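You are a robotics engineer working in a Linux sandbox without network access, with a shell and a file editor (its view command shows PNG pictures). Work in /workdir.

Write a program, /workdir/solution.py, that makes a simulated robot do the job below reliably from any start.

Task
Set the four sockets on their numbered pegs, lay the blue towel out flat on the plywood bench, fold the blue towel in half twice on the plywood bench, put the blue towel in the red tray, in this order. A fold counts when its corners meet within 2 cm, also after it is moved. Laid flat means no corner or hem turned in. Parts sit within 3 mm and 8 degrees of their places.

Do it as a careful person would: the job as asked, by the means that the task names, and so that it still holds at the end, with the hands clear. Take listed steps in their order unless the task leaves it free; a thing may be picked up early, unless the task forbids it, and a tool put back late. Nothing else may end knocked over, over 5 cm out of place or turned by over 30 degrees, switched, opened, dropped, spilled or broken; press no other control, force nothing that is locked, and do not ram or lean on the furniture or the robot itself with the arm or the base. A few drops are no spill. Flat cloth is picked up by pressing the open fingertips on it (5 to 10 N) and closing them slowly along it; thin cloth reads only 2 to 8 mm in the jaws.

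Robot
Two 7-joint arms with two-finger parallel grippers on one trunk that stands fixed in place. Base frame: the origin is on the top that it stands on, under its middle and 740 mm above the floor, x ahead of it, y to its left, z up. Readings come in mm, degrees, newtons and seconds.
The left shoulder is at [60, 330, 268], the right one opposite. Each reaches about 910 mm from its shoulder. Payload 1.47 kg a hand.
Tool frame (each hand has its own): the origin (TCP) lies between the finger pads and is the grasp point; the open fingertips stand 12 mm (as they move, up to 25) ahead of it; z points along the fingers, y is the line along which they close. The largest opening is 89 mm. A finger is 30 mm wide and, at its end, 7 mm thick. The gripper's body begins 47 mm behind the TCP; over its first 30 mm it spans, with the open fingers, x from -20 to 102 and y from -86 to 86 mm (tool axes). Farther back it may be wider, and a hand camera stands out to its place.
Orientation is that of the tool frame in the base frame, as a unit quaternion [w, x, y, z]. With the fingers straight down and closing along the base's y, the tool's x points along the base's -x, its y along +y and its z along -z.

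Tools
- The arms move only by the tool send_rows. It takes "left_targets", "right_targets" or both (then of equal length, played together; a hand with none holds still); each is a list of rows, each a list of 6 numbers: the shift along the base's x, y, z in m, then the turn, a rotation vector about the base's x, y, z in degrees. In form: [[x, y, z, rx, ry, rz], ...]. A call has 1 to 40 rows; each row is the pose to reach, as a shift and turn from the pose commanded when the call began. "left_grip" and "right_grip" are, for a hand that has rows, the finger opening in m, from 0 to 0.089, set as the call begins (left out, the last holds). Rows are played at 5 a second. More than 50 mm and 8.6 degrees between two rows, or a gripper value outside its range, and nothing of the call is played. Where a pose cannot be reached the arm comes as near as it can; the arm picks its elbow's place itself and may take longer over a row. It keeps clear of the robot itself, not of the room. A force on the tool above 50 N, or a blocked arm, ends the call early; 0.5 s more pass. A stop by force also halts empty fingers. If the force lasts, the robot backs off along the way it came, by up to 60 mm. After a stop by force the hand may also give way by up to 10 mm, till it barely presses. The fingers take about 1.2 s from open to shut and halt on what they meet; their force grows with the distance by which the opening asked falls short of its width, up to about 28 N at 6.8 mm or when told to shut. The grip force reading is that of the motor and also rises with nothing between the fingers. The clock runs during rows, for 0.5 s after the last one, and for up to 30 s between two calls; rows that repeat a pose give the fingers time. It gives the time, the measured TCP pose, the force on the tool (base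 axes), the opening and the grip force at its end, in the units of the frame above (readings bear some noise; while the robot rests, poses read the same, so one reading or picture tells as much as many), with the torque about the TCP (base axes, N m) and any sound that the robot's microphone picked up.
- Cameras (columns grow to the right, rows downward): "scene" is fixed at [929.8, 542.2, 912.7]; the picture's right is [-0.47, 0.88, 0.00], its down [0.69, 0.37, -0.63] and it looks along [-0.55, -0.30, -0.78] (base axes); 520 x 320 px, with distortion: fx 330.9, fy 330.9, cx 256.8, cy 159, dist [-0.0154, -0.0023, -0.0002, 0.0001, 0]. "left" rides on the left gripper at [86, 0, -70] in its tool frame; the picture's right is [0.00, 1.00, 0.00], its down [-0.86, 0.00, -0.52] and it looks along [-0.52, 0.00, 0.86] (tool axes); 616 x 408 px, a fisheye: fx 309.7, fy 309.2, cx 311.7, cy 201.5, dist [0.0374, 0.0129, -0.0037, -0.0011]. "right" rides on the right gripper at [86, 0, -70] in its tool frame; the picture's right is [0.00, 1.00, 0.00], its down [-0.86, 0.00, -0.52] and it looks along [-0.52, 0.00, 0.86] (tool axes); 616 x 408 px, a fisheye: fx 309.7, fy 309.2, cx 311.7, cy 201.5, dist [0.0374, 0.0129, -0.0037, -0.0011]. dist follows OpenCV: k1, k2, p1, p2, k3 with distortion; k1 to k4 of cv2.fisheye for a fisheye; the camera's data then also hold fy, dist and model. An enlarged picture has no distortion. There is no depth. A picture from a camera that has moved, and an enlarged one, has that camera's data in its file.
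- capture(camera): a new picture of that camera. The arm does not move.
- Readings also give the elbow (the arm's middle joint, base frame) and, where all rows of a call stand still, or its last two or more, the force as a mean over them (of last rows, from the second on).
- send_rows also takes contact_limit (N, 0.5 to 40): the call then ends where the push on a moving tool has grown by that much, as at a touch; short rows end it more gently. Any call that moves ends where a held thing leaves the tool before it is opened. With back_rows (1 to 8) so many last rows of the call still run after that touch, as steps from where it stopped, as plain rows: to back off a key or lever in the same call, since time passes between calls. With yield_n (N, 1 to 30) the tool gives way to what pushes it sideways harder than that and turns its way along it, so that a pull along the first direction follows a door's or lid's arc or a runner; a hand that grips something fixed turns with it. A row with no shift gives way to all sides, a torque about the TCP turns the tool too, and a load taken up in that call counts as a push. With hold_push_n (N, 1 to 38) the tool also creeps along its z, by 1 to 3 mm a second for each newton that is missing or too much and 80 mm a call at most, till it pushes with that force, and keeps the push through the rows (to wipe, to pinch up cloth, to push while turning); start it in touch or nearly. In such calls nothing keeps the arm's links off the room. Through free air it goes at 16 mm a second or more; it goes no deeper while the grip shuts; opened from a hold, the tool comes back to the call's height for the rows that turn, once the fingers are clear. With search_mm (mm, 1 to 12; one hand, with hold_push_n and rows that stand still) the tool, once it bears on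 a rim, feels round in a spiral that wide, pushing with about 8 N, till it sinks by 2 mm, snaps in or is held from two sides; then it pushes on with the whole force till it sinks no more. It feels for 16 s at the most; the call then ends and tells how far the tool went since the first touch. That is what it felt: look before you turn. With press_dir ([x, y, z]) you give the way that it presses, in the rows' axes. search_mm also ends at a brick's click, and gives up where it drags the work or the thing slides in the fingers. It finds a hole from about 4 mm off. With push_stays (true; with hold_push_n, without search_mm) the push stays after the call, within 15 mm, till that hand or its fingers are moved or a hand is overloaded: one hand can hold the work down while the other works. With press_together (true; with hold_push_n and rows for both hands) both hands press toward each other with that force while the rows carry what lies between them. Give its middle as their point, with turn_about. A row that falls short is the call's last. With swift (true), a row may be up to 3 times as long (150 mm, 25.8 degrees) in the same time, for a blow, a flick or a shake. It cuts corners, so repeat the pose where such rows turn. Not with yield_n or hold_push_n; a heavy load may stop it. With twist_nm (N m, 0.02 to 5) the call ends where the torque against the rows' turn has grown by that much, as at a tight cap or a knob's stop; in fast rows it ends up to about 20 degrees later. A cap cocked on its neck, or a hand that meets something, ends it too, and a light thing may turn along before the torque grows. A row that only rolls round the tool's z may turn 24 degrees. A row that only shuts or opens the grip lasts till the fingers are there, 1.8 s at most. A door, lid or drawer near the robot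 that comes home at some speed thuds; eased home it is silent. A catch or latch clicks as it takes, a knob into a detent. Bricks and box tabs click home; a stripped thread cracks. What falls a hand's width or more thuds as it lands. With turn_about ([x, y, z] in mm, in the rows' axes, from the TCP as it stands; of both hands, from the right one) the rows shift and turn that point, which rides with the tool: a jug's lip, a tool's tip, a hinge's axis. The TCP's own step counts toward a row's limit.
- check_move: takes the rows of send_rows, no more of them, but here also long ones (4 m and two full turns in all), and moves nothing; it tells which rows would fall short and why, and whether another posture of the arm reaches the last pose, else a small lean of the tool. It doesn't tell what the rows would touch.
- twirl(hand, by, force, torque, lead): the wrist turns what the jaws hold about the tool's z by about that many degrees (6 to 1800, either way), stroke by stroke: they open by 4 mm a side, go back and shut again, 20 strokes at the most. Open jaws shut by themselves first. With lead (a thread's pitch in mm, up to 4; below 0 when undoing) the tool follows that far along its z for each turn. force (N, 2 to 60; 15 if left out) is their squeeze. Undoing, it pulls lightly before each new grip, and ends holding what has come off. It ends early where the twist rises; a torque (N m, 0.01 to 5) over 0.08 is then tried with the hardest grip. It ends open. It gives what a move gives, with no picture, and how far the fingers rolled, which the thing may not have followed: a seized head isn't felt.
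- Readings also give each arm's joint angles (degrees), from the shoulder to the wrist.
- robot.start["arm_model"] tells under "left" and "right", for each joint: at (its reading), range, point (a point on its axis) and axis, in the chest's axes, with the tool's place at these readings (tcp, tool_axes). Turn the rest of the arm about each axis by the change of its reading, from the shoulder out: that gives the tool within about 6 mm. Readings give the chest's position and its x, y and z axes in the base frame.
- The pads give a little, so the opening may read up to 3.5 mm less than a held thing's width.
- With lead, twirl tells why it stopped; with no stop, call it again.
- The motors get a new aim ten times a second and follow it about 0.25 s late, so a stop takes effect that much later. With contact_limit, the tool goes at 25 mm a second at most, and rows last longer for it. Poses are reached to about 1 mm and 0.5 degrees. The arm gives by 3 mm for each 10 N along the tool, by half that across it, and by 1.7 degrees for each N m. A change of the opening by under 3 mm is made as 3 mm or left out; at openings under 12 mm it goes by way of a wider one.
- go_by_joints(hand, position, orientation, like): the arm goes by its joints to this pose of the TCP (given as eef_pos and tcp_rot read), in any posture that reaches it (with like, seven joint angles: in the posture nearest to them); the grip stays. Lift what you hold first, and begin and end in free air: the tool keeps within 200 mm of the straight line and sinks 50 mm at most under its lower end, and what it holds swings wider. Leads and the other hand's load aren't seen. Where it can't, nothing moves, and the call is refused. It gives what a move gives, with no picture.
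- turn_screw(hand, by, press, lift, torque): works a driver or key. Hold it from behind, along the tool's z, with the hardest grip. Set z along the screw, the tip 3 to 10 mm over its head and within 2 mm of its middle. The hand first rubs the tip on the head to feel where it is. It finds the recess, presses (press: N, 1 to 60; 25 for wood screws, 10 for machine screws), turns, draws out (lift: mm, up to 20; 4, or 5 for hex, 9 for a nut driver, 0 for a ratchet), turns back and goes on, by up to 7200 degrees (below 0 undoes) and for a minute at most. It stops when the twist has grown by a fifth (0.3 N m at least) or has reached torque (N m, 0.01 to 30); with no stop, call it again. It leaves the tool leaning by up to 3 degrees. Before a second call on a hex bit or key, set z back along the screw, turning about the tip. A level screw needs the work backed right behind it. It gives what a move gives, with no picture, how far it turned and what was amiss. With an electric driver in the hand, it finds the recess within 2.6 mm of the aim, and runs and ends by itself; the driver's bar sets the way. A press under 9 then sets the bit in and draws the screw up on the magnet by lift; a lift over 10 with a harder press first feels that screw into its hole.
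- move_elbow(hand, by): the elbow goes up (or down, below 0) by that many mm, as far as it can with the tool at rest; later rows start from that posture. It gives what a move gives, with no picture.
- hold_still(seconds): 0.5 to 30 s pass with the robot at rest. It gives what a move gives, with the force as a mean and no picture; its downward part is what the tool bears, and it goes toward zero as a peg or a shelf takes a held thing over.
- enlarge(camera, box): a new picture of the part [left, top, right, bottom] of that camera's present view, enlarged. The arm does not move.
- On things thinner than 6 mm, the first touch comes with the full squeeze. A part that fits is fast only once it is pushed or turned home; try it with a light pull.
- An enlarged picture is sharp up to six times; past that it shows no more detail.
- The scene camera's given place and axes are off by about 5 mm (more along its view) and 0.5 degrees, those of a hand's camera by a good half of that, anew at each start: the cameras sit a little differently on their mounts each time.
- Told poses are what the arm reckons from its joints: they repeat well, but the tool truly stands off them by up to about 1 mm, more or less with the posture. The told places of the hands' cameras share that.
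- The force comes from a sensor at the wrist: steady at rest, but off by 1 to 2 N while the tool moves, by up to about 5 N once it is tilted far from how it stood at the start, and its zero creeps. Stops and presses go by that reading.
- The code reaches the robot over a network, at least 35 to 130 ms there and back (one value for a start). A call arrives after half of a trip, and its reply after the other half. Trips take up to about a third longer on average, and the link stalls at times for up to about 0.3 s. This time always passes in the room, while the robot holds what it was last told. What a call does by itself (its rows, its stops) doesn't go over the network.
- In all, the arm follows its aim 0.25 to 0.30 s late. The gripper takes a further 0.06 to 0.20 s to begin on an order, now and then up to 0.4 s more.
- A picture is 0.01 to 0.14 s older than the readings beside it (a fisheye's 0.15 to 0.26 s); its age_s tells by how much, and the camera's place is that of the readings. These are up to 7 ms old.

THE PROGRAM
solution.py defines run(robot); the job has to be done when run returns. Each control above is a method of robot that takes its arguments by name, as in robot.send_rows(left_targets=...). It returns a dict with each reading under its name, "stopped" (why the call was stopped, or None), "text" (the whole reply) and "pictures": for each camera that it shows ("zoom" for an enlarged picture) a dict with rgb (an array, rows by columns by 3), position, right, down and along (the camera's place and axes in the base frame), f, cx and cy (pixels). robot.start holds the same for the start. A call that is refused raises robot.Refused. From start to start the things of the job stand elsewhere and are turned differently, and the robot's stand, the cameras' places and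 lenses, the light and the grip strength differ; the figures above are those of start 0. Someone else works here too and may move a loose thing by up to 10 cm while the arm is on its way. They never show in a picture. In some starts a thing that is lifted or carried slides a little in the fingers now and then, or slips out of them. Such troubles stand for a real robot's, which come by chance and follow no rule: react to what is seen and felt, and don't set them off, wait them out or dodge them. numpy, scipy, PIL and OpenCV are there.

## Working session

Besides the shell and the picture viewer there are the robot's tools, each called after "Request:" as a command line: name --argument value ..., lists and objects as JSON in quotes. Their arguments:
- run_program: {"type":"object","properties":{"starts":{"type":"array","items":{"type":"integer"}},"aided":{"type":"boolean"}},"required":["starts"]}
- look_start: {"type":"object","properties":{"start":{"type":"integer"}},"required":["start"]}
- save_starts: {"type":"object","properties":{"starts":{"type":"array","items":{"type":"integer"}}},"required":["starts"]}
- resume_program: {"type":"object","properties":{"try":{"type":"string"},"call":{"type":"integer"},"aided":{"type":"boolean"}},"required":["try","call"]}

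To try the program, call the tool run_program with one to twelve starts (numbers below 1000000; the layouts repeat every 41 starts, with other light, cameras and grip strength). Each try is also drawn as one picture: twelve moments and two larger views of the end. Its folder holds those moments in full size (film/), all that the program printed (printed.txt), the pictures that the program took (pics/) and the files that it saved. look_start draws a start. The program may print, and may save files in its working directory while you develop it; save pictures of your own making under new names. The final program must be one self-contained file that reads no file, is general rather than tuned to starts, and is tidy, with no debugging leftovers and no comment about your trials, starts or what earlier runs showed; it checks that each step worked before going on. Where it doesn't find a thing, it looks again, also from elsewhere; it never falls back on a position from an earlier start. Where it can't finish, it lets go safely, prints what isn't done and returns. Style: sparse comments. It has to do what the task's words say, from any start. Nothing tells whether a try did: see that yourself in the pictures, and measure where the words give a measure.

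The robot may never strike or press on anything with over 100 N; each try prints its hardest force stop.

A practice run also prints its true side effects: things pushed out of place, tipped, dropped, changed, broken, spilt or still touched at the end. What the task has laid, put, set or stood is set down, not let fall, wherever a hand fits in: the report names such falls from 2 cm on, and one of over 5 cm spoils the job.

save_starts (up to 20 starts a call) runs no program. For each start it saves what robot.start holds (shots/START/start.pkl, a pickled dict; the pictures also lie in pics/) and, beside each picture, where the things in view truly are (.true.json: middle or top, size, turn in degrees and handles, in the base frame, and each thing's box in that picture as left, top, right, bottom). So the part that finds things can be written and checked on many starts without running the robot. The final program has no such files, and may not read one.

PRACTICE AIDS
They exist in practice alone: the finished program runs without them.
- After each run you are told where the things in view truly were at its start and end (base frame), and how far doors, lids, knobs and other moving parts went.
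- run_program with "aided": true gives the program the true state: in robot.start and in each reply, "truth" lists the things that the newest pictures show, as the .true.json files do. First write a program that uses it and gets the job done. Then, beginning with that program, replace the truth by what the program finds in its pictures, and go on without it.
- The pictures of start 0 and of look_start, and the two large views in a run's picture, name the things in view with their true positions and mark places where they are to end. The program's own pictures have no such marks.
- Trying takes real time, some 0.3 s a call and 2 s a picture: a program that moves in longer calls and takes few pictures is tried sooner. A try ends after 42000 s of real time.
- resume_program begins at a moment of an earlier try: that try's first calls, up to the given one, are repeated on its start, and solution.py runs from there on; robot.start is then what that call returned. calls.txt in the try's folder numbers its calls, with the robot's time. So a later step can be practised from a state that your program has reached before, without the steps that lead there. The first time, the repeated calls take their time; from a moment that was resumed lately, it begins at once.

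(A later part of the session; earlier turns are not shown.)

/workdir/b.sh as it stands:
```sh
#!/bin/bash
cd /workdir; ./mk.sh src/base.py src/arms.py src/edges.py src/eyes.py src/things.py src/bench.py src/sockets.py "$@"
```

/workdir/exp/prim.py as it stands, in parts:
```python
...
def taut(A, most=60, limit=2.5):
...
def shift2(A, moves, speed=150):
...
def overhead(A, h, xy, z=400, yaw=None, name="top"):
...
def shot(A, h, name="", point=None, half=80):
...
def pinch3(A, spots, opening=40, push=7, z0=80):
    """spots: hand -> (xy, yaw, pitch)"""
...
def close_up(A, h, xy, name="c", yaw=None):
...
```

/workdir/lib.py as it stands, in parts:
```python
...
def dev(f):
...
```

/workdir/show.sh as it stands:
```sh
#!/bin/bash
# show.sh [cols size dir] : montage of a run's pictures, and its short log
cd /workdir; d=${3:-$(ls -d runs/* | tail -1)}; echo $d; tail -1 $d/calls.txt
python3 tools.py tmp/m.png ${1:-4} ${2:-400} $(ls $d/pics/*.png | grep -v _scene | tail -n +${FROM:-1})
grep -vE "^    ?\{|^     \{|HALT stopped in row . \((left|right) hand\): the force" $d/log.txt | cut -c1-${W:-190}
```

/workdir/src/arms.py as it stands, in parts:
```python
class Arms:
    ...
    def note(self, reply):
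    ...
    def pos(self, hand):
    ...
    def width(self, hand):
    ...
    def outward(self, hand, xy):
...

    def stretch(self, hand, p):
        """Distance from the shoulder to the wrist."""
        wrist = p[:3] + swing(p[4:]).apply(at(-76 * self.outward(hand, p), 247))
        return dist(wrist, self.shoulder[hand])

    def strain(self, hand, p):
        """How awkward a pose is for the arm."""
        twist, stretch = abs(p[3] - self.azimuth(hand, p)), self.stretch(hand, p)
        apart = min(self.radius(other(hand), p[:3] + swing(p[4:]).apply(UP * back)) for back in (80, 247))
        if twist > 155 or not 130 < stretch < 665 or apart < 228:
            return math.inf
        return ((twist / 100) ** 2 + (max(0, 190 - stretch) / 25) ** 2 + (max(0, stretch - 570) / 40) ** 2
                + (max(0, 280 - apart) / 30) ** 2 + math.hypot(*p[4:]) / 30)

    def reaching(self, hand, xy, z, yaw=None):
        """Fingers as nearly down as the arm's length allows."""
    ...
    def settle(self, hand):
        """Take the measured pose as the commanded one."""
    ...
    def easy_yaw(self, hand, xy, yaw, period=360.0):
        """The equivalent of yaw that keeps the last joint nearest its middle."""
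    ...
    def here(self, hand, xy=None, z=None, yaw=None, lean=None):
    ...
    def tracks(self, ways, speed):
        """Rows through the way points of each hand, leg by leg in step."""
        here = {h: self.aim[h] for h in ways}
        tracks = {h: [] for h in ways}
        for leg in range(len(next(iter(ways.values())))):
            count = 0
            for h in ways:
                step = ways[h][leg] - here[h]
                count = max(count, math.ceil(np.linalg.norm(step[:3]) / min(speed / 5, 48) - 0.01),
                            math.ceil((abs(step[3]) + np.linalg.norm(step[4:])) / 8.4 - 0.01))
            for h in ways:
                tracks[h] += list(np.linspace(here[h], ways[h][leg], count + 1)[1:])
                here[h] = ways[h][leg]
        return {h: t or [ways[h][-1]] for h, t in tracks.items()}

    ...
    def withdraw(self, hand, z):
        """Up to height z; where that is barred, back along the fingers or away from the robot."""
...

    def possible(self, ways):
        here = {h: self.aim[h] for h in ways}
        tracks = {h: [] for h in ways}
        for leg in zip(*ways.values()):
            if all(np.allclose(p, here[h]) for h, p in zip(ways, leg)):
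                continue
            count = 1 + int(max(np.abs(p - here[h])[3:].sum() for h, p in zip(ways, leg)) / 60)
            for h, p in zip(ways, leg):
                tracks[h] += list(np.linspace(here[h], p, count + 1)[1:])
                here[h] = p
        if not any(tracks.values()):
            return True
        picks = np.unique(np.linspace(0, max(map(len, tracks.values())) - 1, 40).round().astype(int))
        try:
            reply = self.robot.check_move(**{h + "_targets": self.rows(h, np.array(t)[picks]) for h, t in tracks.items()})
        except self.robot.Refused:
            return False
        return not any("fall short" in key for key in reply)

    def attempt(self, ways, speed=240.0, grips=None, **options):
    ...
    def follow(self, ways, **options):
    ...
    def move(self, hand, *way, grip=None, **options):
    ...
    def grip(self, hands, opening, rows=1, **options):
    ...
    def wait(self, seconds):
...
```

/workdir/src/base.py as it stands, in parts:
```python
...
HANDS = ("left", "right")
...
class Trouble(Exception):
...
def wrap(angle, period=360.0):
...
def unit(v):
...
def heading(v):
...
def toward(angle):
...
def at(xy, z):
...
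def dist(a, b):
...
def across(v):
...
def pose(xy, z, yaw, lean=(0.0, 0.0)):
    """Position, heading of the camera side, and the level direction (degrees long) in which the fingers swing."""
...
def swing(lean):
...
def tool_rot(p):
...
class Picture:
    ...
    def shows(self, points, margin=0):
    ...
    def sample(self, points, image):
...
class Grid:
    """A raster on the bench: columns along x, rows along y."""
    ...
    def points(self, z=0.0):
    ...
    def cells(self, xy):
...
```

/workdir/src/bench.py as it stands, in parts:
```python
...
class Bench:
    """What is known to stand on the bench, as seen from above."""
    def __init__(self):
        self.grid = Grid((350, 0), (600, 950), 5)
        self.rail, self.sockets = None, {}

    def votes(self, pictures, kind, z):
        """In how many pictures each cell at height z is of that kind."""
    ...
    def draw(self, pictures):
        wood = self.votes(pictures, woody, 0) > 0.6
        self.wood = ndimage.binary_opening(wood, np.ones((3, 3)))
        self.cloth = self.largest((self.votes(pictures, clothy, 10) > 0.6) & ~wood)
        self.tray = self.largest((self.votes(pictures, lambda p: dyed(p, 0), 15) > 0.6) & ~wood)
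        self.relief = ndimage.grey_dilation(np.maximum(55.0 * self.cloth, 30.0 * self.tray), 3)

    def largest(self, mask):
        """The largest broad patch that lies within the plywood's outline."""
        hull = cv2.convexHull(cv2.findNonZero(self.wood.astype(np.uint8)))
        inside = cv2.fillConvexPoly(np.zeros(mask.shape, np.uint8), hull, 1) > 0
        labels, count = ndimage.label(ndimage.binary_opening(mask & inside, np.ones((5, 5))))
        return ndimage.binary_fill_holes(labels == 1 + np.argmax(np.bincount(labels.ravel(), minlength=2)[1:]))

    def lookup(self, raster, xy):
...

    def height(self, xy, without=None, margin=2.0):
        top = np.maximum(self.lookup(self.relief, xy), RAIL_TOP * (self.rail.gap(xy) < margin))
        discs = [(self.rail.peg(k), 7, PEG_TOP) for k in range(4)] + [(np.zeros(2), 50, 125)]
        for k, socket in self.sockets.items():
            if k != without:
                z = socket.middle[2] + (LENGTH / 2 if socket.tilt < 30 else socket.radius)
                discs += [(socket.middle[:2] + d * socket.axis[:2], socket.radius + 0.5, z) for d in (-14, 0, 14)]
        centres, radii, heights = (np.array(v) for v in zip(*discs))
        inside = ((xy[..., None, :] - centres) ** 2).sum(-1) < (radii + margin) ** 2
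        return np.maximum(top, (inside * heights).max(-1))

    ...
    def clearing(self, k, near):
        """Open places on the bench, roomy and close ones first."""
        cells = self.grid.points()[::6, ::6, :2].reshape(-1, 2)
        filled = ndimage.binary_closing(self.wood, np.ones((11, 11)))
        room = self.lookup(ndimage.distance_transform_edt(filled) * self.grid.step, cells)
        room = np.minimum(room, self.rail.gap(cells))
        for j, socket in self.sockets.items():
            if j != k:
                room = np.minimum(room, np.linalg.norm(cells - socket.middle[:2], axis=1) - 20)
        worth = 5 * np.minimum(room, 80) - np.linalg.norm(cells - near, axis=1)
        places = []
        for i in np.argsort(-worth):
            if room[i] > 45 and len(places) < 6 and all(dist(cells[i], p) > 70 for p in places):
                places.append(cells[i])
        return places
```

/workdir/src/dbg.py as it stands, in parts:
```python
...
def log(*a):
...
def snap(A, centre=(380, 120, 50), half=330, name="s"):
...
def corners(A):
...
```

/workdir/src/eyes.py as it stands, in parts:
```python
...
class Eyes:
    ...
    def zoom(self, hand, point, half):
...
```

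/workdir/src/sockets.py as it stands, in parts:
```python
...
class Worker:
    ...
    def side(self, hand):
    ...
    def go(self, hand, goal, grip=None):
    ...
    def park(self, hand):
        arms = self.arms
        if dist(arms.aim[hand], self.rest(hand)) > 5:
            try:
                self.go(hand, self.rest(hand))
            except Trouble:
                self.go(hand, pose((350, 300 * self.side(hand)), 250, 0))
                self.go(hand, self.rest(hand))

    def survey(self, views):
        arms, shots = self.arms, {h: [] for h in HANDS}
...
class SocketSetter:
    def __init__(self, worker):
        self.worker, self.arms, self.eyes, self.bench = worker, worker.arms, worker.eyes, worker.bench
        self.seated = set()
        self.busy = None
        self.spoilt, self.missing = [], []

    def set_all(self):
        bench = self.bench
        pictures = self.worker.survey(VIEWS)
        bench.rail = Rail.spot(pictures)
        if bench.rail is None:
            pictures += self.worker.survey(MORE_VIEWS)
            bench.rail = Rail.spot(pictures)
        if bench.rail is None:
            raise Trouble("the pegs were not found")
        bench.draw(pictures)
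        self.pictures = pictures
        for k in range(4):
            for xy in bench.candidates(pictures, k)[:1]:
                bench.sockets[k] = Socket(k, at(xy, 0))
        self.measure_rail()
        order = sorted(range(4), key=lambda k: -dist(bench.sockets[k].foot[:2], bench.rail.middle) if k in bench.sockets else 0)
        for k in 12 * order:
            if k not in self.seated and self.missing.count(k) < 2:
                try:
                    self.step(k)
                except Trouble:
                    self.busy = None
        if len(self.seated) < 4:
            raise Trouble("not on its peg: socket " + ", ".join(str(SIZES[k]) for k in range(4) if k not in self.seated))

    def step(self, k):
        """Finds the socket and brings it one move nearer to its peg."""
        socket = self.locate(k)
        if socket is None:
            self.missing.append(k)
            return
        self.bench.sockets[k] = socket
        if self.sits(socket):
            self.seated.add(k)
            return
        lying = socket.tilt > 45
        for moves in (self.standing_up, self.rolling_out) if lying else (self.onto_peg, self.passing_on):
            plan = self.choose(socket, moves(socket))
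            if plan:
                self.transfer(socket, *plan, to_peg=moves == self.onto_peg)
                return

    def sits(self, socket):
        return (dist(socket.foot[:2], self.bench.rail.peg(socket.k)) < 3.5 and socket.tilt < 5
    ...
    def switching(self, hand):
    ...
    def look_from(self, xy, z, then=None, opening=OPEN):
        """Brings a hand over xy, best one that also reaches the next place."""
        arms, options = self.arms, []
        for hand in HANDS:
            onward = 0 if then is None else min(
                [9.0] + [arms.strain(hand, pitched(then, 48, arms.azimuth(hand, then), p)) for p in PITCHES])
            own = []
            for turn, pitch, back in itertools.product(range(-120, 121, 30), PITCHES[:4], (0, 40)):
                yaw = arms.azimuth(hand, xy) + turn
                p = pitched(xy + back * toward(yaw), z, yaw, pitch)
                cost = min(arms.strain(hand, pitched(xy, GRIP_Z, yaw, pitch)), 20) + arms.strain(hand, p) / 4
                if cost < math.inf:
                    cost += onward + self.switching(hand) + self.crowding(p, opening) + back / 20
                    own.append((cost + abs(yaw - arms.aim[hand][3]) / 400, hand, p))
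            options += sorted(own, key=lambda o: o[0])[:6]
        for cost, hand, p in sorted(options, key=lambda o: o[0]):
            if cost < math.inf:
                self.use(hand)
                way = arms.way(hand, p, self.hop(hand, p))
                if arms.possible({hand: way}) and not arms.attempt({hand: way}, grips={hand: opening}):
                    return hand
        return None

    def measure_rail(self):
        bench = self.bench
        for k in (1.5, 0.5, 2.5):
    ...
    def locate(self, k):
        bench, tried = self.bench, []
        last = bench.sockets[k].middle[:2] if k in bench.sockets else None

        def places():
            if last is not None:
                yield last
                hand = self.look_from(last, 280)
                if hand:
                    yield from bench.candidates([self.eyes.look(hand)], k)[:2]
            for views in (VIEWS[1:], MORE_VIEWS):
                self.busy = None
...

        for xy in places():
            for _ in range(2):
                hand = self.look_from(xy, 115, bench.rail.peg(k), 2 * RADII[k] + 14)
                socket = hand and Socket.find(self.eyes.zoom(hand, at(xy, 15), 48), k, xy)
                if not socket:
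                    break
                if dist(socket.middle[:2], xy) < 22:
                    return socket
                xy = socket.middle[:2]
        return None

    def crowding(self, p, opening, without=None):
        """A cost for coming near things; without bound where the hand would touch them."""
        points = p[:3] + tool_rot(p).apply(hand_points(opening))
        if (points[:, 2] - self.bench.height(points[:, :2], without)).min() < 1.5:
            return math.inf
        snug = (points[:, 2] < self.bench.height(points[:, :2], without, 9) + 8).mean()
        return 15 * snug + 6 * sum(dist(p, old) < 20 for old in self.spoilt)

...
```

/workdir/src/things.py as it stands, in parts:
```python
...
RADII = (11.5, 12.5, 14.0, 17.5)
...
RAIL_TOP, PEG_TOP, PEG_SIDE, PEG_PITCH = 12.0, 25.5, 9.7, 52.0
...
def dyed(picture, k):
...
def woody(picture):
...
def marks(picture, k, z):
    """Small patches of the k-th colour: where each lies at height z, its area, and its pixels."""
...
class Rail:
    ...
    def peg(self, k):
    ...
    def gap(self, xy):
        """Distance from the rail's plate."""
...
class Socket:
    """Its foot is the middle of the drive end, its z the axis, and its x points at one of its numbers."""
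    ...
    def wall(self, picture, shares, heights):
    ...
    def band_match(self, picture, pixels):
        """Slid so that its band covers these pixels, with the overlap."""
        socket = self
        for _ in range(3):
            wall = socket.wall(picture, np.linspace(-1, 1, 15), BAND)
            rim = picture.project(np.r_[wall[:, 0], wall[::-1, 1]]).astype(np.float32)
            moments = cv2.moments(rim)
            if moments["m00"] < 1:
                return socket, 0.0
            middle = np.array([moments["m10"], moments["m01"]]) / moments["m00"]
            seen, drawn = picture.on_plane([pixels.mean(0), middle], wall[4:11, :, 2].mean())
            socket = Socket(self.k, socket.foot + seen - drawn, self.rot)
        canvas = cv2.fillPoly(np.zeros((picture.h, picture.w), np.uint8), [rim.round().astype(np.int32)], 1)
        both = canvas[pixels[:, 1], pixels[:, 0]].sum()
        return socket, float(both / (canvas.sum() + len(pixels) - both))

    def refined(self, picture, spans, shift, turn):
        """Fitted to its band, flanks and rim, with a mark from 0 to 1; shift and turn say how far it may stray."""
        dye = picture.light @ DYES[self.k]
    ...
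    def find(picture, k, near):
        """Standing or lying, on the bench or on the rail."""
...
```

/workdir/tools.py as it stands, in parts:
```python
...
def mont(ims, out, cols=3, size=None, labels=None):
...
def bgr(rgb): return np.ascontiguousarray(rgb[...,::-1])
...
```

View /workdir/runs/029_start21/film.png

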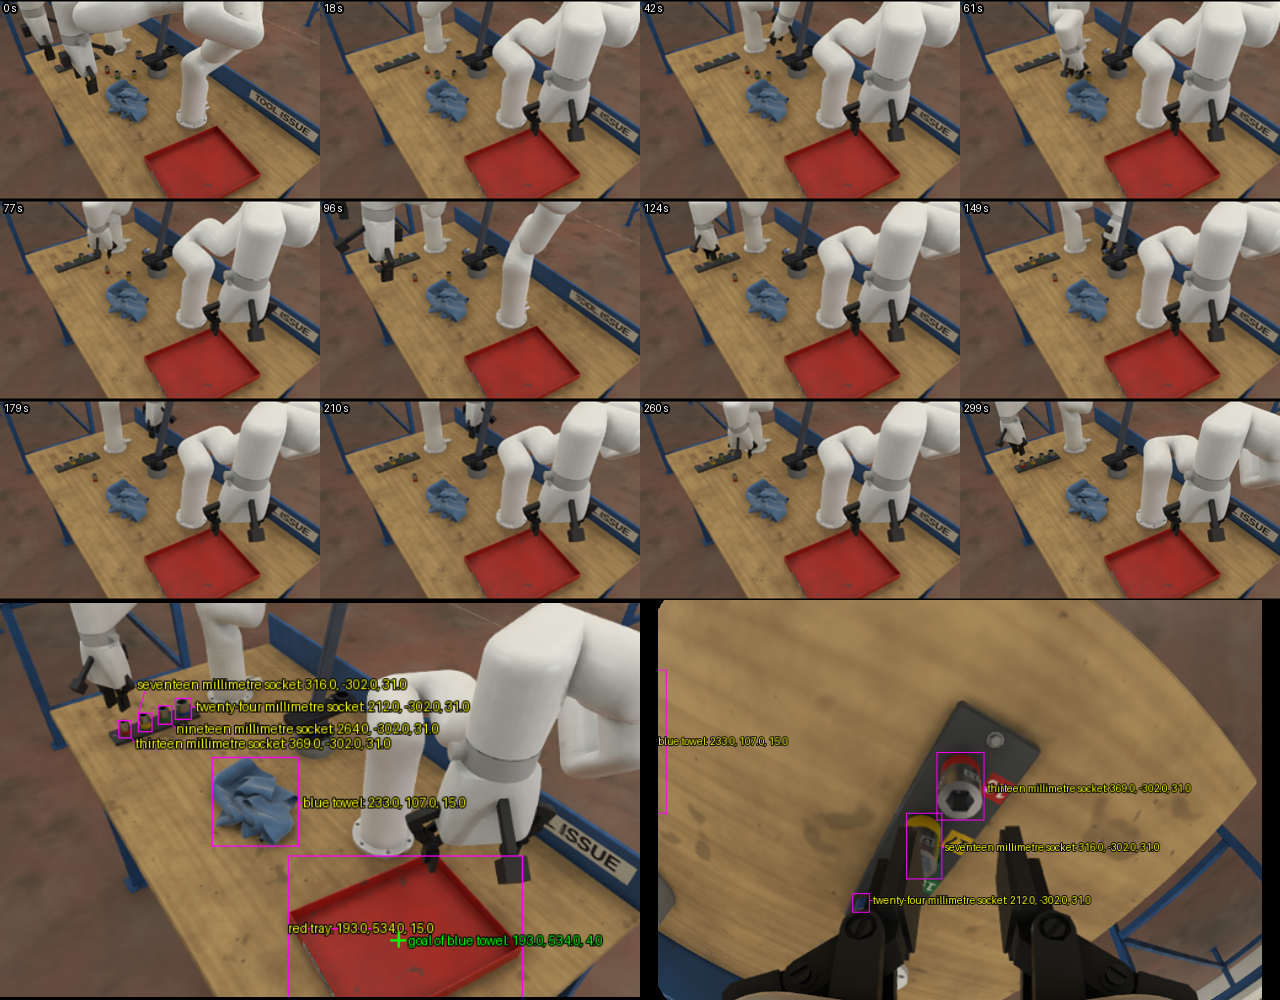

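```bash
cd /workdir && ls runs/029_start3/*.pkl | sed -n '7,9p;23,25p;40p' && cat > t_x.py <<'E'
from lib import *
ims=[]
for n,k,xy in ((8,2,(351,40)),(24,1,(231,64)),(40,0,(334,-87))):
    P=dev(glob.glob(f'runs/029_start3/{n:03d}_*.pkl')[0])
    print(P.data['wood'], P.data['error'], [(m[0],round(m[1])) for m in marks(P,k,12)])
    im=bgr(P.rgb); ims.append(im); ims.append(dyed(P,k).astype(np.uint8)*255)
    S=Socket(k,at(xy,0)); w=S.wall(P,np.linspace(-.8,.8,7),[6,9,12]); print(P.sample(w,P.tint).reshape(-1,2).mean(0),P.sample(w,P.light).reshape(-1,3).mean(0), P.sample(w,P.rgb).reshape(-1,3).mean(0))
    print(Socket.find(P,k,xy))
mont(ims,'tmp/m.png',6,260)
E
python3 t_x.py
```

```text
runs/029_start3/007_right_zoom.pkl
runs/029_start3/008_right_zoom.pkl
runs/029_start3/009_right.pkl
runs/029_start3/023_right_zoom.pkl
runs/029_start3/024_right_zoom.pkl
runs/029_start3/025_right.pkl
runs/029_start3/040_right_zoom.pkl
[165. 132.  89.] [ 0.79 -2.46 -2.43  0.16] [(array([361.49,  46.34]), 74)]
[-0.3   0.09] [46.52 62.47 77.83] [76.76 82.38 69.33]
None
[165. 132.  89.] [ 0.79 -2.46 -2.43  0.16] []
[-0.32  0.3 ] [ 59.44  78.73 117.28] [ 98.05 103.9  104.48]
None
[165. 132.  89.] [ 0.79 -2.46 -2.43  0.16] [(array([341.78, -81.19]), 110)]
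[ 0.69 -0.  ] [91.56 45.75 44.75] [151.14  60.38  39.71]
<lib.Socket object at 0x7fed683a2a50>
```

View /workdir/tmp/m.png

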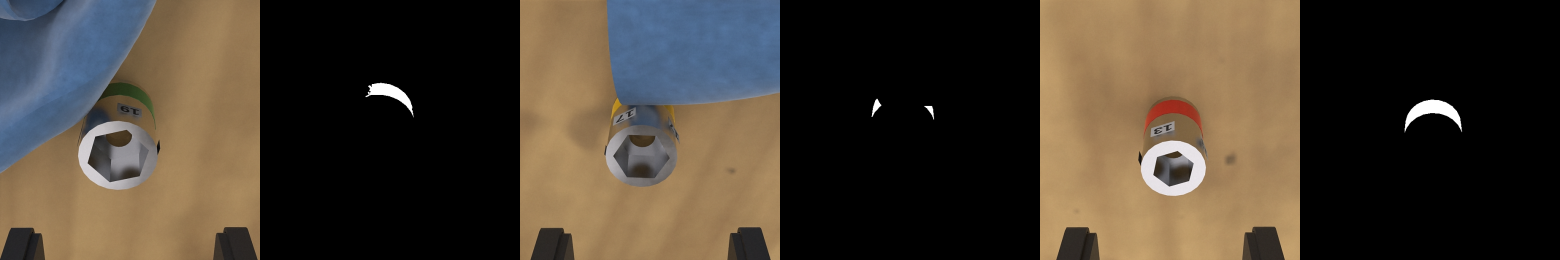

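```bash
cd /workdir && python3 - <<'E'
import re
def sub(f,a,b):
    s=open(f).read(); assert s.count(a)==1,(f,a,s.count(a)); open(f,'w').write(s.replace(a,b))
A='src/arms.py'
sub(A,'''    def stretch(self, hand, p):
        """Distance from the shoulder to the wrist."""
        wrist = p[:3] + swing(p[4:]).apply(at(-76 * self.outward(hand, p), 247))
        return dist(wrist, self.shoulder[hand])
''','''    def wrist(self, hand, p):
        """Where the wrist comes to stand, from the shoulder."""
        return p[:3] + swing(p[4:]).apply(at(-76 * self.outward(hand, p), 247)) - self.shoulder[hand]

    def stretch(self, hand, p):
        wrist = self.wrist(hand, p)
        if wrist[2] < 0 and math.hypot(*wrist[:2]) < 300:
            wrist[2] = 0
        return float(np.linalg.norm(wrist))
''')
sub(A,'''        if twist > 155 or not 130 < stretch < 665 or apart < 228:
            return math.inf
''','''        if twist > 155 or not 130 < stretch < 665 or apart < 228 or abs(heading(self.wrist(hand, p))) > 135:
            return math.inf
''')
sub(A,'''                step = ways[h][leg] - here[h]
                count = max(count, math.ceil(np.linalg.norm(step[:3]) / min(speed / 5, 48) - 0.01),
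''','''                step = ways[h][leg] - here[h]
                sinking = step[2] < 0 and ways[h][leg][2] < 130
                count = max(count, math.ceil(np.linalg.norm(step[:3]) / min(speed / 5, 48) - 0.01),
                            math.ceil(-step[2] / 18 - 0.01) * sinking,
''')
sub(A,'''    def possible(self, ways):''','''    def unwind(self, hand):
        """Into a plain posture ahead of the shoulder, where rows lead nowhere."""
        self.withdraw(hand, 220)
        goal = pose(self.shoulder[hand][:2] + [330, 0], 320, 0)
        x, y, z, w = tool_rot(goal).as_quat()
        try:
            self.note(self.robot.go_by_joints(hand=hand, position=goal[:3].tolist(), orientation=[w, x, y, z],
                                              like=[0, -10, 0, 120, 0, 60, 0]))
            self.aim[hand], self.moving = goal, True
            self.settle(hand)
        except self.robot.Refused:
            pass

    def possible(self, ways):''')
B='src/bench.py'
sub(B,'''        self.wood = ndimage.binary_opening(wood, np.ones((3, 3)))
''','''        self.wood = ndimage.binary_opening(wood, np.ones((3, 3)))
        labels = ndimage.label(self.wood)[0]
        self.wood = (np.bincount(labels.ravel()) > 400)[labels] & self.wood
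        hull = cv2.convexHull(cv2.findNonZero(self.wood.astype(np.uint8)))
        self.top = cv2.fillConvexPoly(np.zeros(wood.shape, np.uint8), hull, 1) > 0
        painted = ndimage.binary_opening((self.votes(pictures, lambda p: dyed(p, 3), 0) > 0.6) & ~self.top, np.ones((5, 5)))
        unseen = self.votes(pictures, lambda p: np.ones((p.h, p.w)), 0) < 0.6
        self.wall = ~self.top & (unseen | (ndimage.distance_transform_edt(~painted) * self.grid.step < 90))
''')
sub(B,'''        self.relief = ndimage.grey_dilation(np.maximum(55.0 * self.cloth, 30.0 * self.tray), 3)
''','''        self.relief = ndimage.grey_dilation(np.maximum(130.0 * self.wall, 30.0 * self.tray), 3)
''')
sub(B,'''        hull = cv2.convexHull(cv2.findNonZero(self.wood.astype(np.uint8)))
        inside = cv2.fillConvexPoly(np.zeros(mask.shape, np.uint8), hull, 1) > 0
        labels, count = ndimage.label(ndimage.binary_opening(mask & inside, np.ones((5, 5))))
''','''        labels = ndimage.label(ndimage.binary_opening(mask & self.top, np.ones((5, 5))))[0]
''')
sub(B,'''    def height(self, xy, without=None, margin=2.0):
        top = np.maximum(self.lookup(self.relief, xy), RAIL_TOP * (self.rail.gap(xy) < margin))
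''','''    def height(self, xy, without=None, margin=2.0, cloth=55.0):
        top = np.maximum(self.lookup(self.relief, xy), RAIL_TOP * (self.rail.gap(xy) < margin))
        top = np.maximum(top, cloth * self.lookup(self.cloth, xy))
''')
sub(B,'''        worth = 5 * np.minimum(room, 80) - np.linalg.norm(cells - near, axis=1)
''','''        worth = 5 * np.minimum(room, 80) - np.linalg.norm(cells - near, axis=1) - 5 * np.maximum(130 - cells[:, 0], 0)
''')
S='src/sockets.py'
sub(S,'''            except Trouble:
                self.go(hand, pose((350, 300 * self.side(hand)), 250, 0))
''','''            except Trouble:
                arms.unwind(hand)
''')
sub(S,"self.spoilt, self.missing = [], []","self.spoilt, self.blind, self.missing = [], [], []")
sub(S,'''                except Trouble:
                    self.busy = None
''','''                except Trouble:
                    if self.busy:
                        self.arms.unwind(self.busy)
                    self.busy = None
''')
sub(S,'''to_peg=moves == self.onto_peg)
                return
''','''to_peg=moves == self.onto_peg)
                return
        raise Trouble("no way to take the socket")
''')
sub(S,'''                    cost += onward + self.switching(hand) + self.crowding(p, opening) + back / 20
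''','''                    cost += onward + self.switching(hand) + self.crowding(p, opening) + back / 20
                    cost += 4 * self.bench.lookup(self.bench.cloth, xy + np.outer([20, 30, 40], toward(yaw))).mean()
                    cost += 8 * sum(dist(xy, old) < 30 and abs(wrap(yaw - was)) < 50 for old, was in self.blind)
''')
sub(S,'''                    return hand
        return None
''','''                    return hand
        if options:
            raise Trouble("no way to the socket")
        return None
''')
sub(S,'''            for _ in range(2):
                hand = self.look_from(xy, 115, bench.rail.peg(k), 2 * RADII[k] + 14)
                socket = hand and Socket.find(self.eyes.zoom(hand, at(xy, 15), 48), k, xy)
                if not socket:
                    break
                if dist(socket.middle[:2], xy) < 22:
                    return socket
                xy = socket.middle[:2]
''','''            for _ in range(3):
                hand = self.look_from(xy, 115, bench.rail.peg(k), 2 * RADII[k] + 14)
                if not hand:
                    break
                picture = self.eyes.zoom(hand, at(xy, 15), 48)
                socket = Socket.find(picture, k, xy)
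                if socket is None:
                    self.blind.append((xy, self.arms.aim[hand][3]))
                    if picture.sample(Grid(xy, 14, 2).points(), woody(picture).astype(np.float32)).mean() > 0.8:
                        break
                elif dist(socket.middle[:2], xy) < 22:
                    return socket
                else:
                    xy = socket.middle[:2]
''')
sub(S,"bench, tried = self.bench, []","bench = self.bench")
sub(S,'''self.bench.height(points[:, :2], without)).min() < 1.5:''','''self.bench.height(points[:, :2], without, cloth=0)).min() < 1.5:''')
sub(S,'''        return 15 * snug + 6 *''','''        on_cloth = (points[:, 2] < 55 * self.bench.lookup(self.bench.cloth, points)).any()
        return 15 * snug + 3 * on_cloth + 6 *''')
E
cat > t_x.py <<'E'
from lib import *
ims=[]
for s in (21,2,7,6,3,38):
    E,Ps,T=survey(f'runs/029_start{s}')
    B=Bench(); B.draw(Ps)
    im=np.zeros(B.grid.shape+(3,),np.uint8); im[B.top]=(60,60,60); im[B.wood]=(80,150,190); im[B.cloth]=(255,120,60); im[B.tray]=(0,0,255); im[B.wall]=(120,0,120)
    b=T['plywood bencht']; e=toward(b['yaw']); c=np.array(b['top'][:2])
    cv2.polylines(im,[B.grid.cells([c+u*645*e+v*345*across(e) for u,v in((1,1),(-1,1),(-1,-1),(1,-1))]).round().astype(np.int32)],True,(0,255,0))
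    for y in(-330,0,330): cv2.circle(im,tuple(B.grid.cells([60*(y!=0),y]).astype(int).tolist()),10,(255,255,255))
    ims.append(im[::-1].copy())
mont(ims,'tmp/m.png',6,400)
E
python3 t_x.py
```

```text
(no output)
```

View /workdir/tmp/m.png

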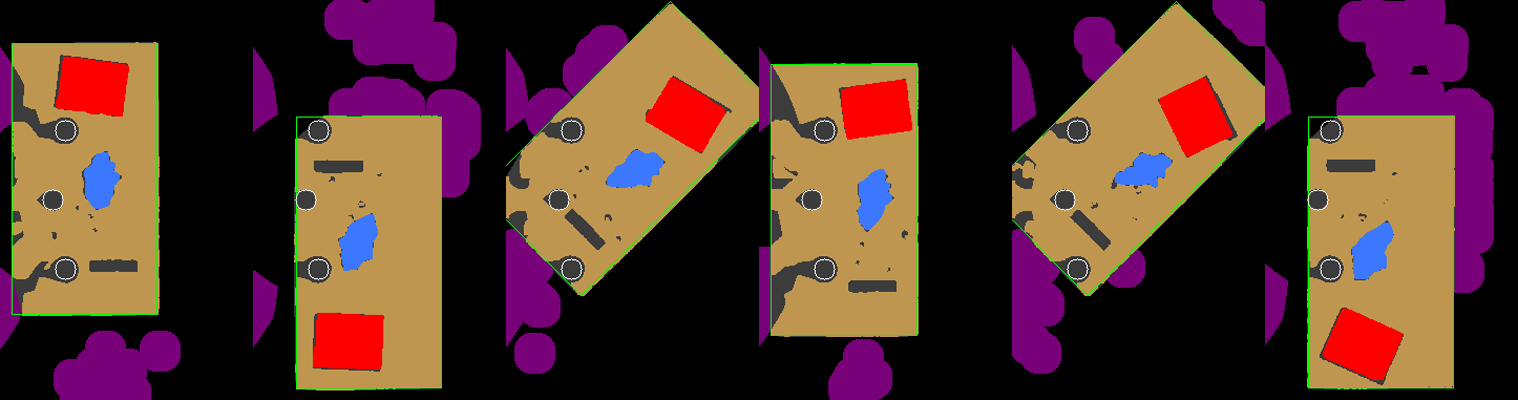

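```bash
cd /workdir && python3 - <<'E'
def sub(f,a,b):
    s=open(f).read(); assert s.count(a)==1,(f,a,s.count(a)); open(f,'w').write(s.replace(a,b))
B='src/bench.py'
s=open(B).read()
i=s.index("        hull = cv2.convexHull"); j=s.index("        self.cloth = self.largest")
s=s[:i]+'''        box = cv2.boxPoints(cv2.minAreaRect(cv2.findNonZero(self.wood.astype(np.uint8))))
        self.top = cv2.fillConvexPoly(np.zeros(wood.shape, np.uint8), box.round().astype(np.int32), 1) > 0
        self.corners = self.grid.xy(box)
        self.wall = np.zeros(wood.shape, bool)
        for a, b in zip(self.corners, np.roll(self.corners, -1, 0)):
            line = np.linspace(at(a, 50), at(b, 50), 60)[None]
            blue = np.concatenate([p.sample(line, p.tint)[p.shows(line)] @ [-1, 1] > 0.7 for p in pictures])
            self.dbg.append((len(blue), blue.mean().round(2)))
            if len(blue) < 20 or blue.mean() > 0.25:
                self.wall |= (self.grid.points()[..., :2] - a) @ unit(a + b - 2 * self.corners.mean(0)) > -10
'''+s[j:]
s=s.replace("Grid((350, 0), (600, 950), 5)","Grid((350, 0), (750, 1000), 5)")
open(B,'w').write(s)
E
sed -i 's/B=Bench(); B.draw(Ps)/B=Bench(); B.dbg=[]; B.draw(Ps); print(s,B.dbg,B.corners.round().tolist())/; s/for s in (21,2,7,6,3,38)/for s in (21,2,7,6,3,38,13,0)/; s/6,400/8,300/' t_x.py; python3 t_x.py
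```

```text
21 [(195, np.float64(0.02)), (210, np.float64(0.0)), (171, np.float64(0.05)), (102, np.float64(0.39))] [[-195.0, -550.0], [505.0, -550.0], [505.0, 750.0], [-195.0, 750.0]]
2 [(101, np.float64(0.0)), (201, np.float64(0.8)), (194, np.float64(0.1)), (198, np.float64(0.04))] [[-55.0, -905.0], [645.0, -905.0], [645.0, 400.0], [-55.0, 400.0]]
7 [(124, np.float64(0.04)), (203, np.float64(0.02)), (124, np.float64(0.08)), (142, np.float64(0.53))] [[-390.0, 30.0], [110.0, -470.0], [1035.0, 455.0], [535.0, 955.0]]
6 [(191, np.float64(0.01)), (212, np.float64(0.0)), (195, np.float64(0.02)), (102, np.float64(0.3))] [[-195.0, -650.0], [505.0, -650.0], [505.0, 650.0], [-195.0, 650.0]]
3 [(124, np.float64(0.05)), (203, np.float64(0.03)), (123, np.float64(0.07)), (143, np.float64(0.53))] [[-387.0, 28.0], [110.0, -470.0], [1035.0, 455.0], [538.0, 952.0]]
38 [(98, np.float64(0.04)), (199, np.float64(0.81)), (187, np.float64(0.11)), (199, np.float64(0.03))] [[-50.0, -900.0], [650.0, -900.0], [650.0, 400.0], [-50.0, 400.0]]
13 [(192, np.float64(0.02)), (209, np.float64(0.0)), (164, np.float64(0.04)), (99, np.float64(0.38))] [[-190.0, -550.0], [505.0, -550.0], [505.0, 745.0], [-190.0, 745.0]]
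0 [(120, np.float64(0.05)), (202, np.float64(0.03)), (125, np.float64(0.07)), (142, np.float64(0.53))] [[-390.0, 30.0], [110.0, -470.0], [1030.0, 450.0], [530.0, 950.0]]
```

```bash
cd /workdir && python3 - <<'E'
B='src/bench.py'
s=open(B).read()
i=s.index("        self.wall = np.zeros"); j=s.index("        self.cloth = self.largest")
s=s[:i]+'''        self.wall = self.backboard(pictures)
'''+s[j:]
s=s.replace('''    def largest(self, mask):''','''    def backboard(self, pictures):
        """All that lies beyond the side on which blue paint stands."""
        def blue(side):
            line = np.linspace(at(side[0], 50), at(side[1], 50), 60)[None]
            seen = np.concatenate([p.sample(line, p.tint)[p.shows(line)] @ [-1, 1] > 0.7 for p in pictures])
            return (seen.sum() + 1) / (len(seen) + 2)

        a, b = max(zip(self.corners, np.roll(self.corners, -1, 0)), key=blue)
        return (self.grid.points()[..., :2] - a) @ unit(a + b - 2 * self.corners.mean(0)) > -10

    def largest(self, mask):''')
open(B,'w').write(s)
E
cat > exp/e15.py <<'E'
def gaps(A, tag):
    C = corners(A); log(tag, "gaps", [round(dist(C[i], C[j])) for i, j in ((0, 1), (2, 3), (0, 3), (1, 2), (0, 2), (1, 3))])
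def run(robot):
    W = Worker(robot); A = W.arms
    view = lambda z=60: snap(A, (320, 0, z), 330)
    view(); C = corners(A)[:, :2]
    a, b = (C[1] + C[2]) / 2, (C[0] + C[3]) / 2
    e = unit(a - b); n = -across(e)
    pinch3(A, {L: (a - 17 * e, A.easy_yaw(L, a, heading(e), 180), 0), R: (b + 17 * e, A.easy_yaw(R, b, heading(e), 180), 0)})
    A.grip(HANDS, 0); view()
    shift2(A, [(0 * n, 110)], speed=100); view()
    shift2(A, [(0 * n, 200), (-60 * n, 200)], speed=100); taut(A, 20, 1.5); view(100)
    shift2(A, [(20 * n, 165), (90 * n, 90), (170 * n, 32)], speed=100); view()
    A.grip(HANDS, 30); A.follow({h: [A.reaching(h, A.aim[h], 150)] for h in HANDS}); view(); gaps(A, "fold1")
    A.move(R, pose((330, -400), 250, 0)); overhead(A, L, (350, 0), 330); gaps(A, "fold1")
E
./b.sh src/dbg.py exp/prim.py exp/e15.py
```

```text
(no output)
```

Request:
resume_program --try "026_start17" --call 160 --aided true

```text
start 17: the program ran to its end; ended at 269 s after 23 calls; force stops 0; side effects: none; picture: runs/030_start17/film.png
truly, at the start (base frame, mm): thirteen millimetre socket middle [343.0, -196.0, 19.0], turned -128.0 degrees; seventeen millimetre socket middle [368.0, -134.0, 19.0], turned 174.0 degrees; nineteen millimetre socket middle [84.0, -220.0, 19.0], turned 65.0 degrees; twenty-four millimetre socket middle [267.0, -134.0, 19.0], turned -107.0 degrees; blue towel middle [312.0, 106.0, 16.0], its own corners [[297.0, 49.0, 1.0], [398.0, 173.0, 1.0], [345.0, 195.0, 23.0], [218.0, 18.0, 1.0]], 24% lying open; plywood bench top [150.0, 100.0, 0.0], turned 90.0 degrees; red tray top [301.0, 484.0, 4.0], turned 102.0 degrees
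truly, at the end (base frame, mm): thirteen millimetre socket middle [369.0, -302.0, 31.0], turned -180.0 degrees; seventeen millimetre socket middle [316.0, -302.0, 31.0], turned 179.0 degrees; nineteen millimetre socket middle [265.0, -302.0, 31.0], turned 0.0 degrees; twenty-four millimetre socket middle [213.0, -302.0, 31.0], turned -90.0 degrees; blue towel middle [362.0, -24.0, 2.0], its own corners [[273.0, -239.0, 4.0], [322.0, 191.0, 2.0], [316.0, 208.0, 2.0], [278.0, -241.0, 1.0]], 50% lying open; plywood bench top [150.0, 100.0, 0.0], turned 90.0 degrees; red tray top [301.0, 484.0, 4.0], turned 102.0 degrees
```

```bash
cd /workdir && ./show.sh 4 400
```

```text
runs/030_start17
183 269.3 s capture
s towel [[150, -224, 1], [193, 215, 1], [475, 198, 1], [438, -248, 13]] 0.98 16.0
pinched l t 244.4 [333.4 189.   26.4] [-95.   0.  -0.] F [ 0.1 -0.3  4.8] w 2.8 7.6 q [ 41  -4 -14 162  -3  21 -66] ez 564.0
pinched r t 248.6 [ 295.8 -217.9   26.4] [85.  0. -0.] F [ 0.4 -0.2  4.3] w 2.5 27.4 q [ 26 -12  -1 171  -1  20 -58] ez 566.1
s towel [[167, -230, 1], [209, 218, 1], [466, 199, 1], [421, -249, 13]] 0.91 17.0
s towel [[206, -228, 1], [253, 212, 1], [426, 202, 1], [381, -243, 13]] 0.6 97.0
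span 423 [ 0.  -1.6 -0.3] [0.4 1.9 0.1] 2.8 2.5 True
s towel [[234, -232, 42], [278, 210, 50], [279, 216, 43], [247, -231, 44]] 0.06 188.0
s towel [[273, -239, 5], [322, 194, 2], [316, 211, 2], [278, -241, 1]] 0.47 21.0
s towel [[273, -239, 4], [322, 191, 2], [316, 208, 2], [278, -241, 1]] 0.5 16.0
fold1 gaps [433, 451, 6, 18, 449, 434]
top towel [[273, -239, 4], [322, 191, 2], [316, 208, 2], [278, -241, 1]] 0.5 16.0
fold1 gaps [433, 451, 6, 18, 449, 434]
```

View /workdir/tmp/m.png

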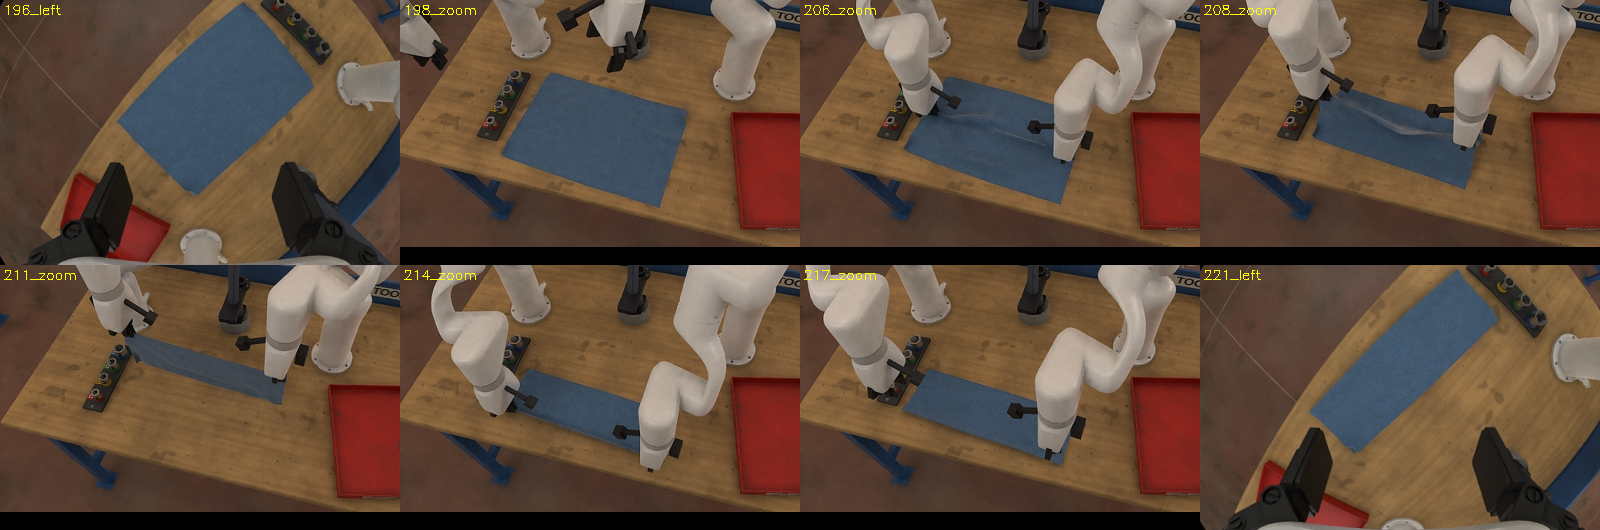

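```bash
cd /workdir && cat > exp/e16.py <<'E'
def gaps(A, tag):
    C = corners(A); log(tag, "gaps", [round(dist(C[i], C[j])) for i, j in ((0, 1), (2, 3), (0, 3), (1, 2), (0, 2), (1, 3))])
def run(robot):
    W = Worker(robot); A = W.arms
    view = lambda z=60, c=(340, 0), half=260: snap(A, (*c, z), half)
    view(); C = corners(A)[:, :2]
    close_up(A, L, C[2] + [10, -10], yaw=-10)
    A.move(L, pose((330, 400), 250, 0))
    close_up(A, R, C[0] + [10, 10], yaw=0)
    a, b = C[2], C[3]
    e = unit(a - b); n = -across(e)
    mid = (a + b) / 2 + 73 * n
    pinch3(A, {R: (mid, A.easy_yaw(R, mid, heading(n), 180), 0)})
    A.grip(R, 0); view()
    A.move(R, A.here(R, z=150), speed=100); view(100)
    A.move(R, A.here(R, z=280), speed=100); A.wait(1); view(130)
    A.move(R, A.here(R, mid + 70 * e, 245), A.here(R, mid - 40 * e, 130), A.here(R, mid - 170 * e, 33), speed=100); view()
    A.grip(R, 30); A.move(R, A.here(R, z=150)); view(); gaps(A, "fold2")
    C = corners(A)[:, :2]
    close_up(A, R, C[2], yaw=60)
    A.move(R, pose((330, -400), 250, 0)); overhead(A, L, (350, -50), 280); gaps(A, "fold2")
E
./b.sh src/dbg.py exp/prim.py exp/e16.py
```

```text
(no output)
```

Request:
resume_program --try "030_start17" --call 183 --aided true

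```text
start 17: the program ran to its end; ended at 311 s after 31 calls; force stops 0; side effects: none; picture: runs/031_start17/film.png
truly, at the start (base frame, mm): thirteen millimetre socket middle [343.0, -196.0, 19.0], turned -128.0 degrees; seventeen millimetre socket middle [368.0, -134.0, 19.0], turned 174.0 degrees; nineteen millimetre socket middle [84.0, -220.0, 19.0], turned 65.0 degrees; twenty-four millimetre socket middle [267.0, -134.0, 19.0], turned -107.0 degrees; blue towel middle [312.0, 106.0, 16.0], its own corners [[297.0, 49.0, 1.0], [398.0, 173.0, 1.0], [345.0, 195.0, 23.0], [218.0, 18.0, 1.0]], 24% lying open; plywood bench top [150.0, 100.0, 0.0], turned 90.0 degrees; red tray top [301.0, 484.0, 4.0], turned 102.0 degrees
truly, at the end (base frame, mm): thirteen millimetre socket middle [369.0, -302.0, 31.0], turned -180.0 degrees; seventeen millimetre socket middle [316.0, -302.0, 31.0], turned 179.0 degrees; nineteen millimetre socket middle [265.0, -302.0, 31.0], turned 0.0 degrees; twenty-four millimetre socket middle [213.0, -302.0, 31.0], turned -90.0 degrees; blue towel middle [362.0, -91.0, 8.0], its own corners [[306.0, -4.0, 1.0], [300.0, 19.0, 3.0], [291.0, 13.0, 13.0], [342.0, -1.0, 13.0]], 26% lying open; plywood bench top [150.0, 100.0, 0.0], turned 90.0 degrees; red tray top [301.0, 484.0, 4.0], turned 102.0 degrees
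```

```bash
cd /workdir && FROM=3 ./show.sh 5 320
```

```text
runs/031_start17
214 311.3 s capture
s towel [[273, -239, 4], [322, 191, 2], [316, 208, 2], [278, -241, 1]] 0.5 16.0
c towel [[273, -239, 4], [322, 191, 2], [316, 208, 2], [278, -241, 1]] 0.5 16.0
c towel [[273, -239, 4], [322, 191, 2], [316, 208, 2], [278, -241, 1]] 0.5 16.0
pinched r t 285.8 [370.6 -21.1  27. ] [-5.  0.  0.] F [-0.5  0.1  6.8] w 3.9 26.9 q [ 14  18  30 135 -18  30  62] ez 532.1
s towel [[277, -223, 2], [324, 179, 2], [318, 197, 2], [282, -226, 1]] 0.46 35.0
s towel [[286, -154, 1], [320, 114, 2], [315, 132, 2], [290, -157, 1]] 0.33 137.0
s towel [[302, -29, 41], [317, -2, 52], [308, 5, 36], [341, -16, 32]] 0.06 266.0
s towel [[307, -6, 1], [299, 17, 5], [291, 9, 14], [342, -4, 15]] 0.25 21.0
s towel [[306, -4, 1], [300, 19, 3], [291, 13, 13], [342, -1, 13]] 0.26 22.0
fold2 gaps [24, 53, 38, 15, 26, 48]
c towel [[306, -4, 1], [300, 19, 3], [291, 13, 13], [342, -1, 13]] 0.26 22.0
top towel [[306, -4, 1], [300, 19, 3], [291, 13, 13], [342, -1, 13]] 0.26 22.0
fold2 gaps [24, 53, 38, 15, 26, 48]
```

View /workdir/tmp/m.png

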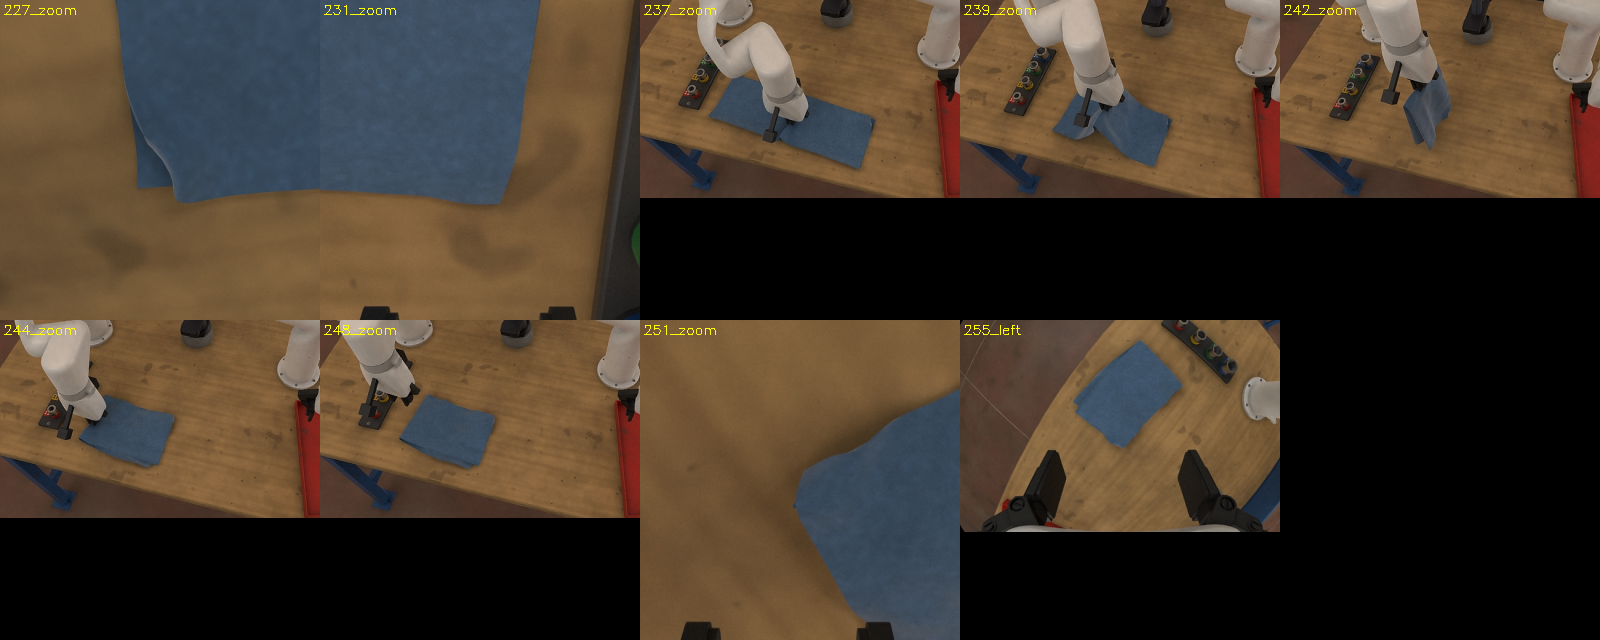

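```bash
cd /workdir && cat > exp/e17.py <<'E'
def run(robot):
    W = Worker(robot); A = W.arms
    snap(A, (320, 0, 0), 330); h = L
    tests = (("edge45", 45, 12, 0, 0), ("diag42", 30, 30, 45, 0), ("across30", 14, 30, 90, 0), ("diag20g6", 14, 14, 45, 6), ("diag20", 14, 14, 45, 0))
    for name, s, t, ang, to in tests:
        C = corners(A)[:, :2]
        a = unit(C[3] - C[2]); b = unit(C[1] - C[2]); b = unit(b - (b @ a) * a)
        xy = C[2] + s * a + t * b; d = math.cos(math.radians(ang)) * a + math.sin(math.radians(ang)) * b
        yaw = A.easy_yaw(h, xy, heading(d) + 90, 180)
        A.move(h, pose(xy, 110, yaw), pose(xy, 38, yaw), grip=36)
        A.attempt({h: [pose(xy, 20, yaw)]}, contact_limit=4); A.grip(h, to, rows=2, hold_push_n=7)
        A.move(h, pose(xy - 0 * d, 50, yaw)); shot(A, h, name + "_held", A.pos(h) - [0, 0, 20], 45); log(A.width(h)); A.wait(3)
        A.move(h, pose(xy, 29, yaw)); A.grip(h, 36); A.move(h, pose(xy, 90, yaw)); shot(A, h, name, at(xy, 0), 50)
        C = corners(A); log(name, "edges", round(dist(C[2], C[3])), round(dist(C[2], C[1])), round(dist(C[2], C[0])))
E
./b.sh src/dbg.py exp/prim.py exp/e17.py
```

```text
(no output)
```

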